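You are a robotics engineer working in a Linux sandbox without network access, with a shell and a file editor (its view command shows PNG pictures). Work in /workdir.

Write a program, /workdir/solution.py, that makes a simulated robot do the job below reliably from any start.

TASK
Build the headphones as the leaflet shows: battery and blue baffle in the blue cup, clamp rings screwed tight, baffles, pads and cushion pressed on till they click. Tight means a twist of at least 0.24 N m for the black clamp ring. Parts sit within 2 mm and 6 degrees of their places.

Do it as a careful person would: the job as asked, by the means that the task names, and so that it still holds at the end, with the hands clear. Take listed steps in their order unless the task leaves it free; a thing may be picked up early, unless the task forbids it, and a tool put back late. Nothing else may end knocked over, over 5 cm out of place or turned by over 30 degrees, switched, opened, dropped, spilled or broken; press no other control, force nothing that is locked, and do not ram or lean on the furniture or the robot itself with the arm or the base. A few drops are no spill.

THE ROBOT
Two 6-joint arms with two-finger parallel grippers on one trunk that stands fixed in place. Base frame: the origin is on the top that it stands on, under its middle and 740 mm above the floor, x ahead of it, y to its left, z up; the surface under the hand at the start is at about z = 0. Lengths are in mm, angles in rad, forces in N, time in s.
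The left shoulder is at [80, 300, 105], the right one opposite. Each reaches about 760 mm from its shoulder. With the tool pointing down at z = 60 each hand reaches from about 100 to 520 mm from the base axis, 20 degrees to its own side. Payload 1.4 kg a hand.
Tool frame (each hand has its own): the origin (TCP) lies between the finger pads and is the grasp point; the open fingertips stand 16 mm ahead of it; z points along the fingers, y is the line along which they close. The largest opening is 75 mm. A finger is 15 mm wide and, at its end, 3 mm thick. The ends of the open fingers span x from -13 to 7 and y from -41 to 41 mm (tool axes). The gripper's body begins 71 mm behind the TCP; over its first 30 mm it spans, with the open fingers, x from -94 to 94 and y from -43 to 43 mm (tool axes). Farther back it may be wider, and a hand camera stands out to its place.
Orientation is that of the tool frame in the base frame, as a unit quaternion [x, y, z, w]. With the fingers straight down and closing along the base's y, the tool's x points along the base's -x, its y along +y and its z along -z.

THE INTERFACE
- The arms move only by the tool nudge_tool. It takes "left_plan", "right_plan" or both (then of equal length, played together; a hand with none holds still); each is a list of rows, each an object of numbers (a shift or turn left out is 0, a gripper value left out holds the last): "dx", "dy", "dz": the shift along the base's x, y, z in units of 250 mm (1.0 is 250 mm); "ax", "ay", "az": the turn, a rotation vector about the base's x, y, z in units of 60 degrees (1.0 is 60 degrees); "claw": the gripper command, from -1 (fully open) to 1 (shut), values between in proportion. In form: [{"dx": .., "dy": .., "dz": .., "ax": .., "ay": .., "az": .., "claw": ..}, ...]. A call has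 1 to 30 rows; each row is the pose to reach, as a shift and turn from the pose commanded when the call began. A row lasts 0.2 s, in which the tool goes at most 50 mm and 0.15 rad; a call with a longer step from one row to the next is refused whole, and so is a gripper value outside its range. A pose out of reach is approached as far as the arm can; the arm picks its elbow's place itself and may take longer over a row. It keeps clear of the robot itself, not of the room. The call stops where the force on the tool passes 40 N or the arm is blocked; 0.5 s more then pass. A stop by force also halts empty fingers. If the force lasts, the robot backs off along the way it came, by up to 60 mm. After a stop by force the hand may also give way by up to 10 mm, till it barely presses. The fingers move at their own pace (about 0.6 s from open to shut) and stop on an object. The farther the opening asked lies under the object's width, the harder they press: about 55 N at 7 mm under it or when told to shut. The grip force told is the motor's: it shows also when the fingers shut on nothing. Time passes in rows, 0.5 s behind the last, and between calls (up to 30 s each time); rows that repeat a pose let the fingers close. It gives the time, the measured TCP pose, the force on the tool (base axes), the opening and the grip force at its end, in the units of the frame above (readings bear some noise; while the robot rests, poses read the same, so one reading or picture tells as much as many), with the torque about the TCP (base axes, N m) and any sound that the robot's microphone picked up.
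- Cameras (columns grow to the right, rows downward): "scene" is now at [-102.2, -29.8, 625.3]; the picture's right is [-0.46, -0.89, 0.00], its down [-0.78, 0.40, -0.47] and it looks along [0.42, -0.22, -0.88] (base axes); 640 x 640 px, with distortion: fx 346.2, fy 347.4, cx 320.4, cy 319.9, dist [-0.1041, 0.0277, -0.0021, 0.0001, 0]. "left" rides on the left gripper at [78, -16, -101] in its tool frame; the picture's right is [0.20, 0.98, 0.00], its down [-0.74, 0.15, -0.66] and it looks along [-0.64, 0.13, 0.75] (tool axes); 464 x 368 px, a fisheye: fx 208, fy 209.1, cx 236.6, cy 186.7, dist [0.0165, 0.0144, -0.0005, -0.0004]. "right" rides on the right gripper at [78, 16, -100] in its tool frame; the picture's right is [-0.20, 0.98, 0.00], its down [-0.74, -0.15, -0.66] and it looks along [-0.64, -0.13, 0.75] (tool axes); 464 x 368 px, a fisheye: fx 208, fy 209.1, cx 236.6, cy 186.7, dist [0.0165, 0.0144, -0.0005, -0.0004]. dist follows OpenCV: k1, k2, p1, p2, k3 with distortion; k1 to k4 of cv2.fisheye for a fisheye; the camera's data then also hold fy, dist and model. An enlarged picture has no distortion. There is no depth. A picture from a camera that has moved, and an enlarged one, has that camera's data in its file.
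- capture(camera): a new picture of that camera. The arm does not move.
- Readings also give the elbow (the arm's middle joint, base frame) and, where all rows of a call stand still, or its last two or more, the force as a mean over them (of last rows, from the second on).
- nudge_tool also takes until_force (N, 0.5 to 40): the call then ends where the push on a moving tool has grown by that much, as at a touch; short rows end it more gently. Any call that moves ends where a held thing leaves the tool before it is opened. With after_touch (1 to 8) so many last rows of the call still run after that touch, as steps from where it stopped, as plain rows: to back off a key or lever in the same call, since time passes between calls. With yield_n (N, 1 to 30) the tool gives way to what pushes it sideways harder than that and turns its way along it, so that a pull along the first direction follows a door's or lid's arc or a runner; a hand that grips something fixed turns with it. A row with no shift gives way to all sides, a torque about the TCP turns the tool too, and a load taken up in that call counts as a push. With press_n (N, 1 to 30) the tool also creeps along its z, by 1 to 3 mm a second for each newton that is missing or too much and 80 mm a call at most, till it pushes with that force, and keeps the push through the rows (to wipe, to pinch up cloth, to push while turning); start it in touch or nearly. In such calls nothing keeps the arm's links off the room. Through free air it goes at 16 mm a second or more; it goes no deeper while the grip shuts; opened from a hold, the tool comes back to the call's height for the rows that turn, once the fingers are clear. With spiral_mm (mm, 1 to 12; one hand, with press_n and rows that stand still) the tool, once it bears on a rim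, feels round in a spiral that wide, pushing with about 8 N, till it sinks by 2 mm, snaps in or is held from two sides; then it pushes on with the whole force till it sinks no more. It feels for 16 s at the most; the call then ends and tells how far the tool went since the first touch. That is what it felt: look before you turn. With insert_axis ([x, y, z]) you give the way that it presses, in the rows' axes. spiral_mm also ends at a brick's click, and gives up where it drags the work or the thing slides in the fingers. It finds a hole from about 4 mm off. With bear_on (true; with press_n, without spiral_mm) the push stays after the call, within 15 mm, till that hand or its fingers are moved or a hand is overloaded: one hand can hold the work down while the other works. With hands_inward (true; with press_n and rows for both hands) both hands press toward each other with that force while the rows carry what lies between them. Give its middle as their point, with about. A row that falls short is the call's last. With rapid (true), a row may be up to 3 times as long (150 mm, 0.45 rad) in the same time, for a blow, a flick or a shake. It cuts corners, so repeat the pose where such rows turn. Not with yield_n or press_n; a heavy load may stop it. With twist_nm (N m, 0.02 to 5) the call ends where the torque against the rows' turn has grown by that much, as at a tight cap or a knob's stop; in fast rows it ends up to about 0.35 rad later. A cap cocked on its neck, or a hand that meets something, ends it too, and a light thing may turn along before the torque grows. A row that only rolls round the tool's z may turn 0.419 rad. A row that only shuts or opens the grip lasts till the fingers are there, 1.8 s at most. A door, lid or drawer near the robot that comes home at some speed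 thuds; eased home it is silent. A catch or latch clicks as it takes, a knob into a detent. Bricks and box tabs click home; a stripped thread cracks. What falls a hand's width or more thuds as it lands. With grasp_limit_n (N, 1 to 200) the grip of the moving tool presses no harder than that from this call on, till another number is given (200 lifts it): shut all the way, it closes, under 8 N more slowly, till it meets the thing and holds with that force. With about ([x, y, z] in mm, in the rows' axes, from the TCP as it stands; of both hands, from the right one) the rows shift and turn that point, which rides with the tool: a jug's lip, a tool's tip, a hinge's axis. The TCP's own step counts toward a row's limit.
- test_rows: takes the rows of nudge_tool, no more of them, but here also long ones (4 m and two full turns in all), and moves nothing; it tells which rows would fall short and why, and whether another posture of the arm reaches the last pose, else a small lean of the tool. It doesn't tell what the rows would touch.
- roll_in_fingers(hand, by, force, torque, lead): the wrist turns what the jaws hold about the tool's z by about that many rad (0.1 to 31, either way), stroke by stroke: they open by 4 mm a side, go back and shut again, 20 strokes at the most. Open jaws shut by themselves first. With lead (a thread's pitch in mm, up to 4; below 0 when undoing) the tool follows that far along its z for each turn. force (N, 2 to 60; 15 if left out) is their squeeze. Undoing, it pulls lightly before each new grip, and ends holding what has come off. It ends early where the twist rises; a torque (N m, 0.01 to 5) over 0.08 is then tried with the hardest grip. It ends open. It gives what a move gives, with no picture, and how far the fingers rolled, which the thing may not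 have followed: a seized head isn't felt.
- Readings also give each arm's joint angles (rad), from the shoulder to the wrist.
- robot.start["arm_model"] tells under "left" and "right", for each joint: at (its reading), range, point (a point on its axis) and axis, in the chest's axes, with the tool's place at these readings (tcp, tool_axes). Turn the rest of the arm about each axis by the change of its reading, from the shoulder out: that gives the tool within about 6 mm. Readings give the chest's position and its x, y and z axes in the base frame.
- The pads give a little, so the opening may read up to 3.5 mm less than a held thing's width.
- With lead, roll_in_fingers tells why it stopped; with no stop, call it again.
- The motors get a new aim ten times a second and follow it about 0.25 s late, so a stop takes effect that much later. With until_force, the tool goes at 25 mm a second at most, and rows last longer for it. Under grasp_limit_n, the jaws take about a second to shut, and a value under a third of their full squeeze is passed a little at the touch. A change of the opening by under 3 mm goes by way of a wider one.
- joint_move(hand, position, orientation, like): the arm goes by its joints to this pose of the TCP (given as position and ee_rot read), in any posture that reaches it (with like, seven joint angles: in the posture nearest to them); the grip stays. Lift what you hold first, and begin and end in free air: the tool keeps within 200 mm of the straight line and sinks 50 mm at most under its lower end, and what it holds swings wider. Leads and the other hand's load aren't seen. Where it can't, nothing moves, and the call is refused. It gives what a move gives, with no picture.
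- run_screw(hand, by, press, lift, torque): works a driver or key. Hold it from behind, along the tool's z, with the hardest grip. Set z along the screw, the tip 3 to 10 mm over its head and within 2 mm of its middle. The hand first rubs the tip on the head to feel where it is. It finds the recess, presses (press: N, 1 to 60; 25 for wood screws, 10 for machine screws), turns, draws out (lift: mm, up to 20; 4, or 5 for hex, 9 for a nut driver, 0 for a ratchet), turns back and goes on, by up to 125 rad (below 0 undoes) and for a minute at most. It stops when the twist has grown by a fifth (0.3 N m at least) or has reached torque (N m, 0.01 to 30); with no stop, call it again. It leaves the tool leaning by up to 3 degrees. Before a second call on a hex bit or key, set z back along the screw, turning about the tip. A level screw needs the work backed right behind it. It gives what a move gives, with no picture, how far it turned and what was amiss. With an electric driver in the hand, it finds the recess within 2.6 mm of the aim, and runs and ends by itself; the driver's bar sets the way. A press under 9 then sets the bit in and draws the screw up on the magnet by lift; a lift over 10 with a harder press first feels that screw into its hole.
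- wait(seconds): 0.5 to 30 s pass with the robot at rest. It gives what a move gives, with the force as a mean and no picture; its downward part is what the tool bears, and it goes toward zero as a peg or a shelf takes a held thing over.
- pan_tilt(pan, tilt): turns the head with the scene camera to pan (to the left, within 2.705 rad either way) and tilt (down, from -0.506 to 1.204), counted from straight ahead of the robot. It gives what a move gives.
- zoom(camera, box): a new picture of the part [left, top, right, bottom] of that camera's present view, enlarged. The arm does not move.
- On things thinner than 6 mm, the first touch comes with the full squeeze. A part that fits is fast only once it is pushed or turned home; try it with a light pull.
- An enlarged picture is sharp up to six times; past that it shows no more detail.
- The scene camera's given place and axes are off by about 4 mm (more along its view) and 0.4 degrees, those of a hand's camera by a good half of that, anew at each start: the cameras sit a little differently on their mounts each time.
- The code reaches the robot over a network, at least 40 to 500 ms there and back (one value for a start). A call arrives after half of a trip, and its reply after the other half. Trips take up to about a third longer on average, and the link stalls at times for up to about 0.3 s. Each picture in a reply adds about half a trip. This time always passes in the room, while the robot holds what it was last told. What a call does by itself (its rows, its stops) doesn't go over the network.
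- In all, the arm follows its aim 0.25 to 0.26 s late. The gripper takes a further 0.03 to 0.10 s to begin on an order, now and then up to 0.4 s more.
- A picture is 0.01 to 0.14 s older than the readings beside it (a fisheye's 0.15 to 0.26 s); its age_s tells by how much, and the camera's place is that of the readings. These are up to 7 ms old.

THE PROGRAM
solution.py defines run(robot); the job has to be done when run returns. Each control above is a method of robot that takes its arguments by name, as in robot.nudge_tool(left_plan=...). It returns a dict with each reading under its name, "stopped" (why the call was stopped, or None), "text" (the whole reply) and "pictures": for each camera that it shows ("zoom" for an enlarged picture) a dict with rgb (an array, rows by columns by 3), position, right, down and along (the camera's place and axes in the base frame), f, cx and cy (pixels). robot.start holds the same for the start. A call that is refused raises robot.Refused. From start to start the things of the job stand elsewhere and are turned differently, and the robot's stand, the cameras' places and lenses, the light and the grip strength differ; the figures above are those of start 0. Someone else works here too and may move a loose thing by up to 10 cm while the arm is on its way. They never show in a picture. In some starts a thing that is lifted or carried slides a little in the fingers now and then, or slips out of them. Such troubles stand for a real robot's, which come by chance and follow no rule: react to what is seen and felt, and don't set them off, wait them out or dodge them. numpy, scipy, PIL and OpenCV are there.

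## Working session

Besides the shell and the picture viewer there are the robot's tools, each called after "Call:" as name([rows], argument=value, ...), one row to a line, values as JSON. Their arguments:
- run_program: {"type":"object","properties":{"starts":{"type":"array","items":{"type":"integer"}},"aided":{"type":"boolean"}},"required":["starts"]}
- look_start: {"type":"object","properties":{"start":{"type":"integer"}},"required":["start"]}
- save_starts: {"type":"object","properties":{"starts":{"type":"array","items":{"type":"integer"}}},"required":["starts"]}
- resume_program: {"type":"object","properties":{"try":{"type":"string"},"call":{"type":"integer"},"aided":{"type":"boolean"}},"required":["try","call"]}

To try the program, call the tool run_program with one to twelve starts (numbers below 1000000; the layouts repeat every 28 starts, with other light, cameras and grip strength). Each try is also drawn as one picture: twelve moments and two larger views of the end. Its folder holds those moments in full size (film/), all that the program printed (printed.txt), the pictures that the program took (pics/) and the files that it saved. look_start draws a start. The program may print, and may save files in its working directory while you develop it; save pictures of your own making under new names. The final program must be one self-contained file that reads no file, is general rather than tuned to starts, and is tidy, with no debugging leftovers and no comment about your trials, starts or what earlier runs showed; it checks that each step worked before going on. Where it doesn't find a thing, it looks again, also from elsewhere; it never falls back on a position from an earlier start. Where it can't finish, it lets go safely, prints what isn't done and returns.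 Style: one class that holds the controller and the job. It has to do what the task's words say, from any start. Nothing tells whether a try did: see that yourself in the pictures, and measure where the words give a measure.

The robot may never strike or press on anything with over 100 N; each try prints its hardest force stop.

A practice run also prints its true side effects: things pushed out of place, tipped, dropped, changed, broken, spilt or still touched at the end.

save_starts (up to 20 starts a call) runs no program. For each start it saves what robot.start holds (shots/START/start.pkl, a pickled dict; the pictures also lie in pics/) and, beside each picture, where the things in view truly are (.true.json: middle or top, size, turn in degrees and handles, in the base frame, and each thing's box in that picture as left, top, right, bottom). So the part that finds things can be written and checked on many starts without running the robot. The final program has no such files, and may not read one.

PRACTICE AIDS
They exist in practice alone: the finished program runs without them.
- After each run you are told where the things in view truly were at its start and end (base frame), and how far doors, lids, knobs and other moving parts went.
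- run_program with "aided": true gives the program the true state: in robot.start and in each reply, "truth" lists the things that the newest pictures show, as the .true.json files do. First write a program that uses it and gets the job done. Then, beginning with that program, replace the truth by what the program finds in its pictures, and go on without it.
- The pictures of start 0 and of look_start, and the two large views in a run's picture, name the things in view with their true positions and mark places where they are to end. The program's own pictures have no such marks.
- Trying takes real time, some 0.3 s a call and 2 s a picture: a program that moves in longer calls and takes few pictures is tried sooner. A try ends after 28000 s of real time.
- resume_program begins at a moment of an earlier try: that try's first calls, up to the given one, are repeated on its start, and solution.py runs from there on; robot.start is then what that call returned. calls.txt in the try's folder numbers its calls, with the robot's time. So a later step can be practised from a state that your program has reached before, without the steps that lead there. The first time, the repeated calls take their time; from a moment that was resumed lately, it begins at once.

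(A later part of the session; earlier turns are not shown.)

View /tmp/a.png

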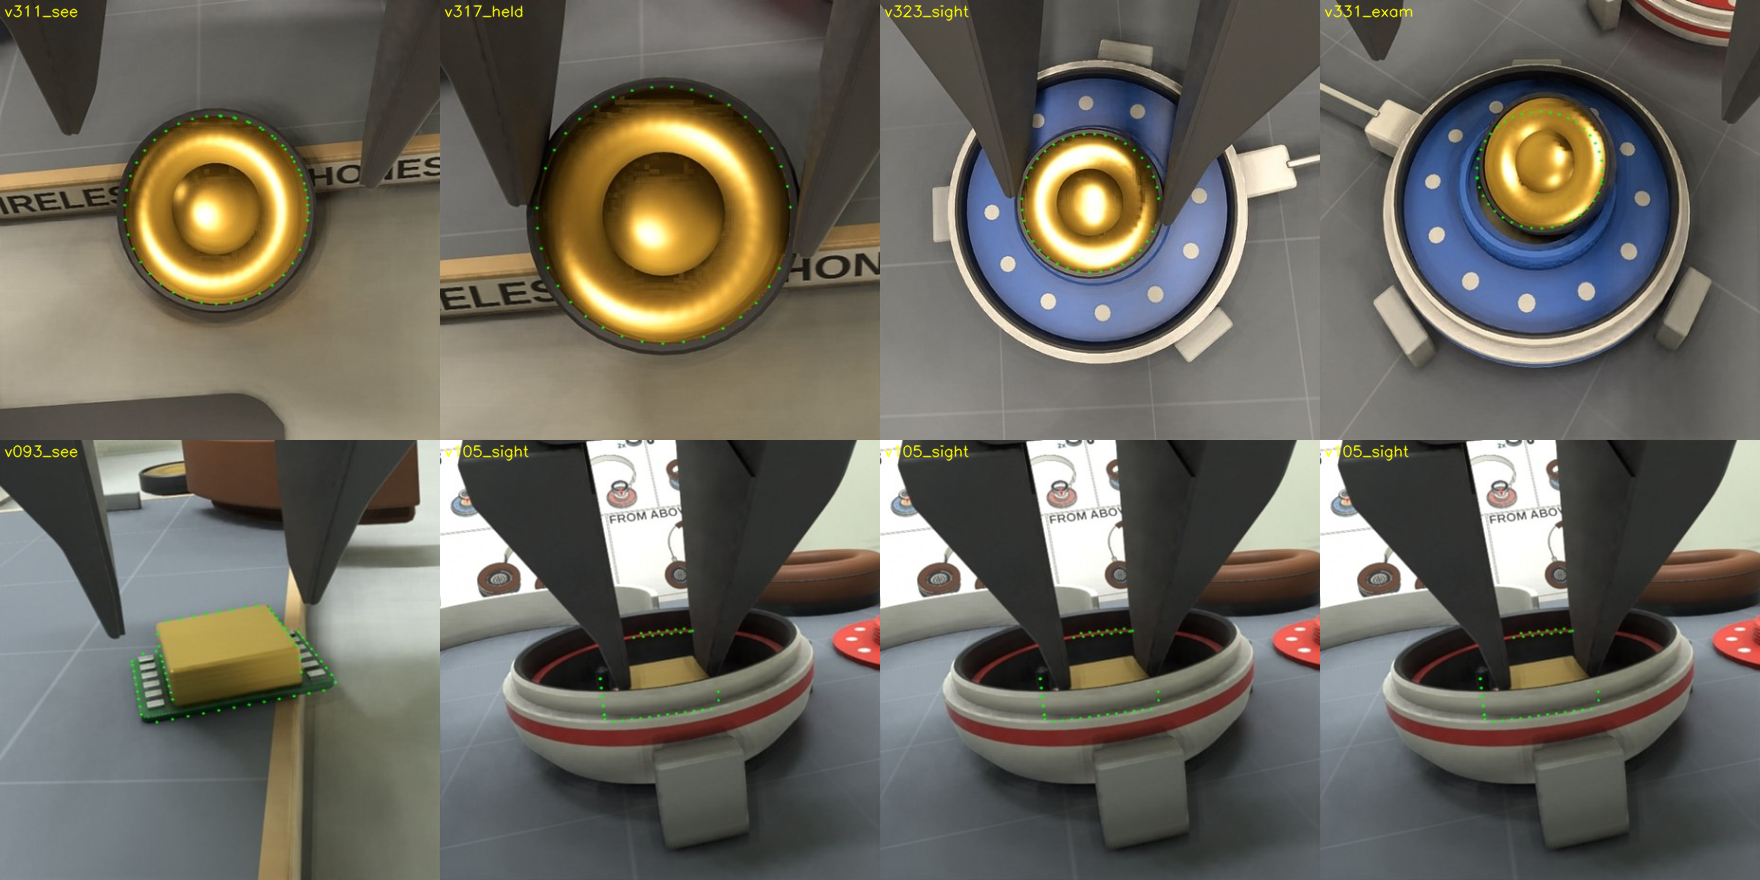

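```bash
cd /workdir; ls; wc -l src/*.py; cat src/10_math.py src/20_shape.py src/25_parts.py
```

```text
ck
dev
old
pics
runs
shots
solution.py
src
start0
   88 src/10_math.py
   86 src/20_shape.py
  181 src/25_parts.py
  191 src/30_vision.py
   58 src/40_kin.py
  173 src/50_arm.py
  199 src/60_plan.py
  168 src/70_look.py
  121 src/80_find.py
  273 src/90_job.py
 1538 total
"""Builds the headphones of the leaflet with two arms, guided by the head camera and the hand cameras.

Every part is described by a few solids.  Fitting their outlines to a picture gives its pose.  The fixed cups
calibrate the arms, so all motion is planned in true poses.  Lengths are in mm, angles in rad.
"""
from itertools import product
from types import SimpleNamespace as Record

import cv2
import numpy as np
from numpy import pi
from numpy.linalg import inv, norm
from scipy.spatial.transform import Rotation


# ---------------------------------------------------------------- poses

def pose(shift=(0, 0, 0), turn=(0, 0, 0)):
    """4x4 pose from a shift and a rotation vector."""
    T = np.eye(4)
    T[:3, :3] = cv2.Rodrigues(np.array(turn, float))[0]
    T[:3, 3] = shift
    return T


def axes_pose(origin, axes):
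    """4x4 pose from an origin and three nearly orthogonal axes."""
    u, _, v = np.linalg.svd(np.array(axes, float).T)
    T = pose(origin)
    T[:3, :3] = u @ v
    return T


def twist(T):
    """Shift and rotation vector of poses, as six numbers each."""
    sine = (T[..., [2, 0, 1], [1, 2, 0]] - T[..., [1, 2, 0], [2, 0, 1]]) / 2
    cosine = (T[..., 0, 0] + T[..., 1, 1] + T[..., 2, 2] - 1) / 2
    return np.concatenate([T[..., :3, 3], unit(sine) * np.arctan2(norm(sine, axis=-1), cosine)[..., None]], -1)


def change(old, new):
    """Shift and turn, in the base's axes, that take one pose to another."""
    step = twist(new @ inv(old))
    step[..., :3] = new[..., :3, 3] - old[..., :3, 3]
    return step


def moved(T, step):
    """The pose after such a shift and turn."""
    return pose(T[:3, 3] + step[:3], step[3:]) @ pose(-T[:3, 3]) @ T


def yaw(angle):
    return pose(turn=(0, 0, angle))


def tilt(T):
    """Angle of the z axes of poses from upright."""
    return np.arccos(np.clip(T[..., 2, 2], -1, 1))


def carry(T, points):
    """Points moved by a pose (or by each of several poses)."""
    return points @ np.swapaxes(T[..., :3, :3], -1, -2) + (T[:3, 3] if T.ndim == 2 else T[..., None, :3, 3])


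def unit(v):
    return v / (norm(v, axis=-1, keepdims=True) + 1e-12)


def dot(a, b):
    return (a * b).sum(-1)


def wrap(angle):
    return (angle + pi) % (2 * pi) - pi


def grid(low, high):
    """Level points, 4 mm apart, between two corners."""
    return np.mgrid[low[0]:high[0]:4., low[1]:high[1]:4., 0:1].reshape(3, -1).T


def spread(*sigmas):
    """Covariance of independent errors."""
    return np.diag(np.square(np.array(sigmas, float)))


# ---------------------------------------------------------------- shapes

ALL, TOP, OUTER, INNER_TOP, OUTER_TOP = (0, 0, 0), (0, 0, 1), (1, 0, 0), (-1, 0, 1), (1, 0, 1)


def block(x, y, z, tint=(0, 0, 0), edges=ALL, rho=0.):
    """A solid box with its edges rounded by rho.  edges names the faces whose edges show (None: no edge does)."""
    return Record(round=False, at=(0, 0), box=np.array([x, y, z], float), tint=tint, rho=rho, edges=edges)


def hoop(r, z, tint=(0, 0, 0), edges=ALL, rho=0., span=pi, at=(0, 0)):
    """A solid ring (a disc if r is one number), or an arc of +-span of one, round the upright axis through at."""
    r = r if np.ndim(r) else (-r, r)
    return Record(round=True, at=at, box=np.array([r, (-span, span), z], float), tint=tint, rho=rho, edges=edges)


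def edge_samples(solid, edges, pitch):
    """Rows of (point, tangent, the two face normals, rounding) along those edges of a solid."""
    middle, half = solid.box.mean(1), np.diff(solid.box)[:, 0] / 2
    scale = np.array([1, solid.box[0, 1] if solid.round else 1, 1])
    closed = solid.round and half[1] >= pi
    core = np.maximum(half - solid.rho / scale * [1, not closed, 1], 0)
    for along in [1] if closed else range(3):
        a, b = [k for k in range(3) if k != along]
        count = int(np.ceil(2 * core[along] * scale[along] / pitch - .01))
        for sa, sb in (-1, -1), (-1, 1), (1, -1), (1, 1):
            corner = np.zeros(3)
            corner[[a, b]] = sa, sb
            if edges is None or corner @ edges < np.abs(edges).sum():
                continue
            points = np.tile(middle + corner * core, (count, 1))
            points[:, along] += core[along] * ((2 * np.arange(count) + 1) / max(count, 1) - 1)
            for u, v, z in points:
                if solid.round and u <= 0:
                    continue
                c, s = (np.cos(v), np.sin(v)) if solid.round else (1, 0)
                frame = np.array([[c, s, 0], [-s, c, 0], [0, 0, 1]])
                point = [solid.at[0] + u * c, solid.at[1] + u * s, z] if solid.round else [u, v, z]
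                yield np.r_[point, frame[along], sa * frame[a], sb * frame[b], solid.rho]


def bounds(solid):
    """x, y, radius and top of an upright cylinder round a solid."""
    if solid.round:
        return *solid.at, solid.box[0, 1], solid.box[2, 1]
    return *solid.box.mean(1)[:2], norm(np.diff(solid.box)[:2]) / 2, solid.box[2, 1]


def shape(*solids):
    edges = np.array([row for solid in solids for row in edge_samples(solid, solid.edges, 3)]).reshape(-1, 13)
    cylinders = np.array([bounds(solid) for solid in solids])
    return Record(solids=solids, edges=edges, tints=np.array([solid.tint for solid in solids], float),
                  cylinders=cylinders, reach=(norm(cylinders[:, :2], axis=1) + cylinders[:, 2]).max())


def skin(model):
    """Points all over the edges of a shape."""
    rows = np.array([row for solid in model.solids for row in edge_samples(solid, ALL, 5)])
    return np.unique(np.vstack([rows[:, :3] + rows[:, 12:] * face for face in (rows[:, 6:9], rows[:, 9:12])]), axis=0)


def shifted(model, shift, with_edges=True):
    """The solids of a shape made of hoops, set elsewhere."""
    return [Record(**{**vars(solid), 'at': tuple((solid.at + shift[:2]).tolist()),
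                      'box': solid.box + [[0], [0], [shift[2]]], 'edges': solid.edges if with_edges else None})
            for solid in model.solids]


def distances(model, points):
    """Signed distance of the points from each solid of a shape (first axis: the solids)."""
    px, py, z = np.moveaxis(points, -1, 0).astype(np.float32)
    out = []
    for solid in model.solids:
        x, y = px - solid.at[0], py - solid.at[1]
        r = np.sqrt(x * x + y * y)
        (mu, mv, mz), (hu, hv, hz) = solid.box.mean(1).tolist(), (np.diff(solid.box)[:, 0] / 2).tolist()
        gaps = [abs((r if solid.round else x) - mu) - hu, abs(z - mz) - hz]
        if not solid.round:
            gaps.append(abs(y - mv) - hv)
        elif hv < pi:
            gaps.append((abs(np.arctan2(y, x)) - hv) * r)
        gaps = np.array(gaps) + np.float32(solid.rho)
        out.append(np.sqrt((np.maximum(gaps, 0) ** 2).sum(0)) + np.minimum(gaps.max(0), 0) - solid.rho)
    return np.array(out)


# ---------------------------------------------------------------- the kit, the board and the hand

BROWN, GOLD, GREEN, ORANGE = (1, 0, -1), (.5, .5, -1), (-1, 1, 0), (1, .3, -1.3)
WHITE, BLACK, GREY = (.6, .6, .6), (-.6, -.6, -.6), (0, 0, 0)
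TINT = {'blue': (-1, 0, 1), 'red': (1, -.5, -.5)}

# The places where parts go, from the middle of the headphone frame on top of the board.
PLACES = {'blue': pose((-70, 66, 0)), 'red': pose((-70, -66, 0)), 'band': pose((115.2, 0, 0))}
BOARD_TOP = 12
OVER = np.array([0, 0, 25.])                                # the point of a place that a camera is aimed at
ROUND = 24                                                  # the turns of a round part that are tried


def cup_shape(tint):
    return shape(hoop((37, 39.9), (21.6, 22.2), tint, TOP), hoop((37.1, 44), (3, 21.5), BLACK, None),
                 hoop((40, 41.9), (21, 30), BLACK, None), hoop((41.2, 41.9), (21, 31), BLACK, OUTER_TOP),
                 hoop((41.9, 43), (25, 31), WHITE, None), hoop((42, 46.05), (17, 25.6), WHITE, OUTER_TOP),
                 hoop((45, 46.1), (20, 23.6), tint, (1, 0, -1)), hoop(38, (0, 3.1), BLACK, None))


def baffle_shape(tint):
    return shape(hoop((19, 40), (1.3, 3.2), tint, OUTER), hoop((20.45, 23.5), (2, 10.1), tint, TOP),
                 hoop((17.95, 21), (.1, 8), tint, (-1, 0, 0)))


def frame_shape(models):
    return shape(*[solid for place in PLACES for solid in shifted(models[place], PLACES[place][:3, 3])])


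BARE = {'blue': cup_shape(TINT['blue']), 'red': cup_shape(TINT['red']),
        'band': shape(hoop((78.3, 82.1), (0, 27.8), WHITE, TOP, span=1.2, at=(-80.3, 0)))}
CLAMP = [hoop((17.5, 26.2), (40.2, 42.2), BLACK, (-1, 0, 0)), hoop(17.45, (38, 40.25), WHITE, None)]
POCKET = shape(*[block((x - .9, x + .9), (-20.3, 20.3), (3, 5.5), edges=None) for x in (-14.4, 14.4)],
               *[block((-15.3, 15.3), (y - .9, y + .9), (3, 5.5), edges=None) for y in (-19.4, 19.4)],
               *[hoop(2, (3, 18), edges=None, at=(x, y)) for x in (-18, 18) for y in (-18, 18)])
GROUND = shape(block((-168, 152), (-400, 400), (-12, 0), edges=None),
               *[hoop(22.5, (-12, 4), edges=None, at=(-50, y)) for y in (-288, 288)])
FIXTURES = shape(*[hoop((46, 62), (0, 22), edges=None, at=(-70, y)) for y in (-66, 66)],
                 *[block((-24, 62), (y - 12, y + 12), (0, 28), edges=None) for y in (-72, 72)],
                 *[hoop(24, (0, 8), edges=None, at=(-130, y)) for y in (-280, 280)],
                 block((127, 134), (-336, -304), (0, 6), edges=None))
ROOM = shape(block((-900, 900), (-900, -600), (-12, 900), edges=None),
             block((-20, 900), (645, 900), (-12, 900), edges=None))
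LEAFLET, LEAFLET_AT = shape(block((0, 99), (-212, 220), (0, 300), edges=None)), pose((173, 0, -12), (0, .47, 0))


def kind(model, colour, girth, seat, entry, grips, symmetry=ROUND, seat_yaw=0., play=1.7, clicks=False, leans=(0,),
         proud=0.):
    """colour: its logarithm against the board's, girth mm from the middle; seat: the height of its place over the
    board; entry: how far above that it meets the rim it has to pass; grips: (pose of the point between the
    fingertips, whose y they close along; width gripped); symmetry: in how many turns it is the same; play: how far
    aside it may sit; leans: the angles about its y at which it lies still; proud: how far it is screwed down."""
    points = skin(model)
    low, high = points.min(0), points.max(0)
    return Record(model=model, colour=np.array(colour), girth=girth, seat=pose((0, 0, seat), (0, 0, seat_yaw)),
                  entry=entry, grips=grips, symmetry=symmetry, clicks=clicks, leans=leans, skin=points,
                  middle=(low + high) / 2, radius=(high - low)[:2].max() / 2, slim=(high - low)[:2].min() / 2,
                  height=high[2], play=play, proud=proud)


def symmetries(kind):
    return np.array([yaw(2 * pi * k / kind.symmetry) for k in range(kind.symmetry)])


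def aligned(kind, T, other):
    """Of the poses in which a part is the same as in T, that nearest to another pose."""
    R, step = inv(T) @ other, 2 * pi / kind.symmetry
    angle = np.arctan2(R[1, 0] - R[0, 1], R[0, 0] + R[1, 1])
    return T @ yaw(angle if kind.symmetry == ROUND else round(angle / step) * step)


def middle(part):
    return carry(part.pose, part.kind.middle)


def across(widths, height):
    """Grips through the middle of a part: along its y, then each a quarter turn on."""
    return [(pose((0, 0, height)) @ yaw(k * pi / 2), width) for k, width in enumerate(widths)]


def mid_arc(radius, height, turns, width):
    """Grips at the middle of the cushion's arc; anywhere else it would swing in the fingers."""
    return [(pose((radius - 80.3, 0, height)) @ turn, width) for turn in turns]


ARC = dict(span=.584, at=(-80.3, 0))
KINDS = {
    'battery': kind(shape(block((-18, 18), (-13, 13), (0, 9), rho=1.3),
                          block((-18.02, -12.4), (-13.02, 13.02), (0, 9.02), ORANGE, None, 1.3),
                          block((-17, -12.4), (-12, 12), (8.5, 9.03), ORANGE, OUTER_TOP)),
                    (.58, .57, .56), 6, 3.1, 2.4, across((26, 36, 26, 36), 5), 1, -pi / 2, 1.1),
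    'module': kind(shape(block((-18, 18), (-13.05, 13.05), (0, 2.4), GREEN, rho=1.1),
                         block((-12, 12), (-12, 12), (1.4, 9.2), GOLD, rho=1.1)),
                   (.36, .18, -.57), 7, 3.1, 2.4, across((24, 24), 5.2), 2, -pi / 2, 1.1),
    'felt': kind(shape(hoop(22, (0, 7.8), GOLD, rho=1.1)), (.58, .5, .19), 12, 12.1, 6, across([44], 3)),
    'blue baffle': kind(baffle_shape(TINT['blue']), (-.5, -.11, .34), 26, 22.2, 9, across([47], 4.8), clicks=True),
    'red baffle': kind(baffle_shape(TINT['red']), (.4, -.6, -.72), 26, 22.2, 9, across([47], 4.8), clicks=True),
    'driver': kind(shape(hoop(18.25, (9, 14.3), GOLD, TOP), hoop((18.35, 19.4), (9, 15.45), GREY, INNER_TOP, .2),
                         hoop((18.27, 20), (6.3, 14), GREY, None), hoop(15, (0, 9), GOLD, None)),
                   (.27, .01, -.85), 10, 23.6, 3, across([40], 11)),
    'grille': kind(shape(hoop(22.1, (0, 5.3))), (.37, .34, .27), 12, 34.9, 5, across([45], 0)),
    'ring': kind(shape(hoop((24, 26.8), (0, 14.2), edges=(1, 0, -1)), hoop((17.5, 26.2), (14, 15.1), edges=TOP)),
                 (-.9, -.9, -.93), 22, 27.1, 13, across([54], 5), proud=3.4),
    'pad': kind(shape(hoop((29.2, 47.15), (5.8, 29.7), BROWN, rho=7.6), hoop((38, 45.7), (7.7, 16), BROWN, None),
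                      hoop((43.5, 45.8), (0, 7.7), edges=OUTER)),
                (.12, -.28, -.61), 38, 26, 7, [(pose((0, y, 18.5)), 19) for y in (38.2, -38.2)], clicks=True),
    'cushion': kind(shape(hoop((67.3, 77.8), (0, 30.2), BROWN, rho=2.1, **ARC),
                          hoop((83.9, 86.5), (7.8, 31), BROWN, rho=.9, **ARC),
                          hoop((76.8, 85.5), (28, 31), BROWN, TOP, .9, **ARC)),
                    (.01, -.38, -.73), 7, 0, 20, mid_arc(76.9, 19, (yaw(pi / 2), yaw(-pi / 2)), 20)
                    + mid_arc(72.5, 15.5, [pose(turn=(0, -pi / 2, 0)) @ yaw(k * pi / 2) for k in (1, -1)], 31),
                    1, clicks=True, leans=(0, .73, pi / 2)),
}

CUP = Record(colour=np.full(3, -1.2), girth=27, radius=52)
TABLE = np.array([.45, .42, .33])                           # its colour against the board's

STEPS = [('battery', 'blue'), ('module', 'red'), ('felt', 'red'), ('felt', 'blue'), ('blue baffle', 'blue'),
         ('red baffle', 'red'), ('driver', 'red'), ('driver', 'blue'), ('grille', 'blue'), ('grille', 'red'),
         ('ring', 'red'), ('screw', 'red'), ('ring', 'blue'), ('screw', 'blue'), ('pad', 'blue'), ('pad', 'red'),
         ('cushion', 'band')]
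RUN_TWIST, PROOF_TWIST = .4, .35                            # N m; both well over the 0.24 that is tight

TIP = np.array([.5, 0, 16])                                 # the middle between the fingertips, in tool axes
PITCHES = 0, -.2, .2, -.4, .4, -.6, .6, -.8, .8              # how the tool may lean about the closing line
HOPELESS = 100
TIP_OUTLINE = np.array([(5.9, 6, -1.3), (5.95, 2.9, 15.7), (5.95, 0, 15.7), (-4.85, 0, 15.7), (-16.5, 0, 2.7)])


def claw(opening):
    return float(1 - np.clip(opening, 0, 75) / 37.5)


def grip_pose(grip, pitch):
    """Pose of the tool at a grip, leaning by pitch about the closing line, its lowest corner at the grip's height."""
    return grip @ pose((0, 0, 5.5 * abs(np.sin(pitch))), (0, pi - pitch, 0)) @ pose(-TIP)


def backed_off(T, distance):
    """Tool poses moved up, square to the closing line."""
    T = T.copy()
    T[..., :3, 3] += distance * unit([0, 0, 1] - T[..., :3, 1] * T[..., 2:3, 1])
    return T


def finger_section(h):
    """A finger's range in x, and its thickness, h above its tip."""
    return -5 - .88 * h, 6 + .12 * h, np.maximum(3 + .18 * h, .5 * h - 2.5)


def hand_distance(points, opening):
    """About the distance of points, given in tool axes, from the fingers and the gripper's body."""
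    x, y, h = points[..., 0], abs(points[..., 1]) - opening / 2, TIP[2] - points[..., 2]
    back, front, thickness = finger_section(h)
    fingers = np.max([(back - x) * .75, x - front, -y, y - thickness, -h], 0)
    return np.minimum(fingers, np.maximum(75 - h, x - 15))


def hand_points(opening):
    """Points on the fingers, the gripper's body, the camera and the wrist, in tool axes."""
    points = []
    for h in 0, 3, 7, 12, 18, 26, 36, 50:
        back, front, thickness = finger_section(h)
        points += [(x, side * (opening / 2 + y), TIP[2] - h) for x in np.linspace(back, front, 3 + h // 8)
                   for y in (0, thickness) for side in (1, -1)]
    points += [(x, y, z) for x in (-94, -40, 15) for y in (-70, 0, 70) for z in (-60, -100)]
    points += [(x, y, z) for x in (62, 94) for y in (-32, 32) for z in (-82, -120)]
    points += [(-44 + x, y, z) for x, y in ((42, 0), (-42, 0), (0, 42), (0, -42)) for z in (-150, -200, -260)]
    return np.array(points, float)


def tip_outline(opening):
    """Outline rows of both fingertips, in tool axes."""
    rows = []
    for side in 1, -1:
        corners = (TIP_OUTLINE + [0, opening / 2, 0]) * [1, side, 1]
        for a, b, count in zip(corners[:-1], corners[1:], (14, 3, 8, 12)):
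            rows += [np.r_[p, unit(a - b) * side, unit(np.array(BLACK))] for p in np.linspace(a, b, count + 2)[1:-1]]
    return np.array(rows)
```

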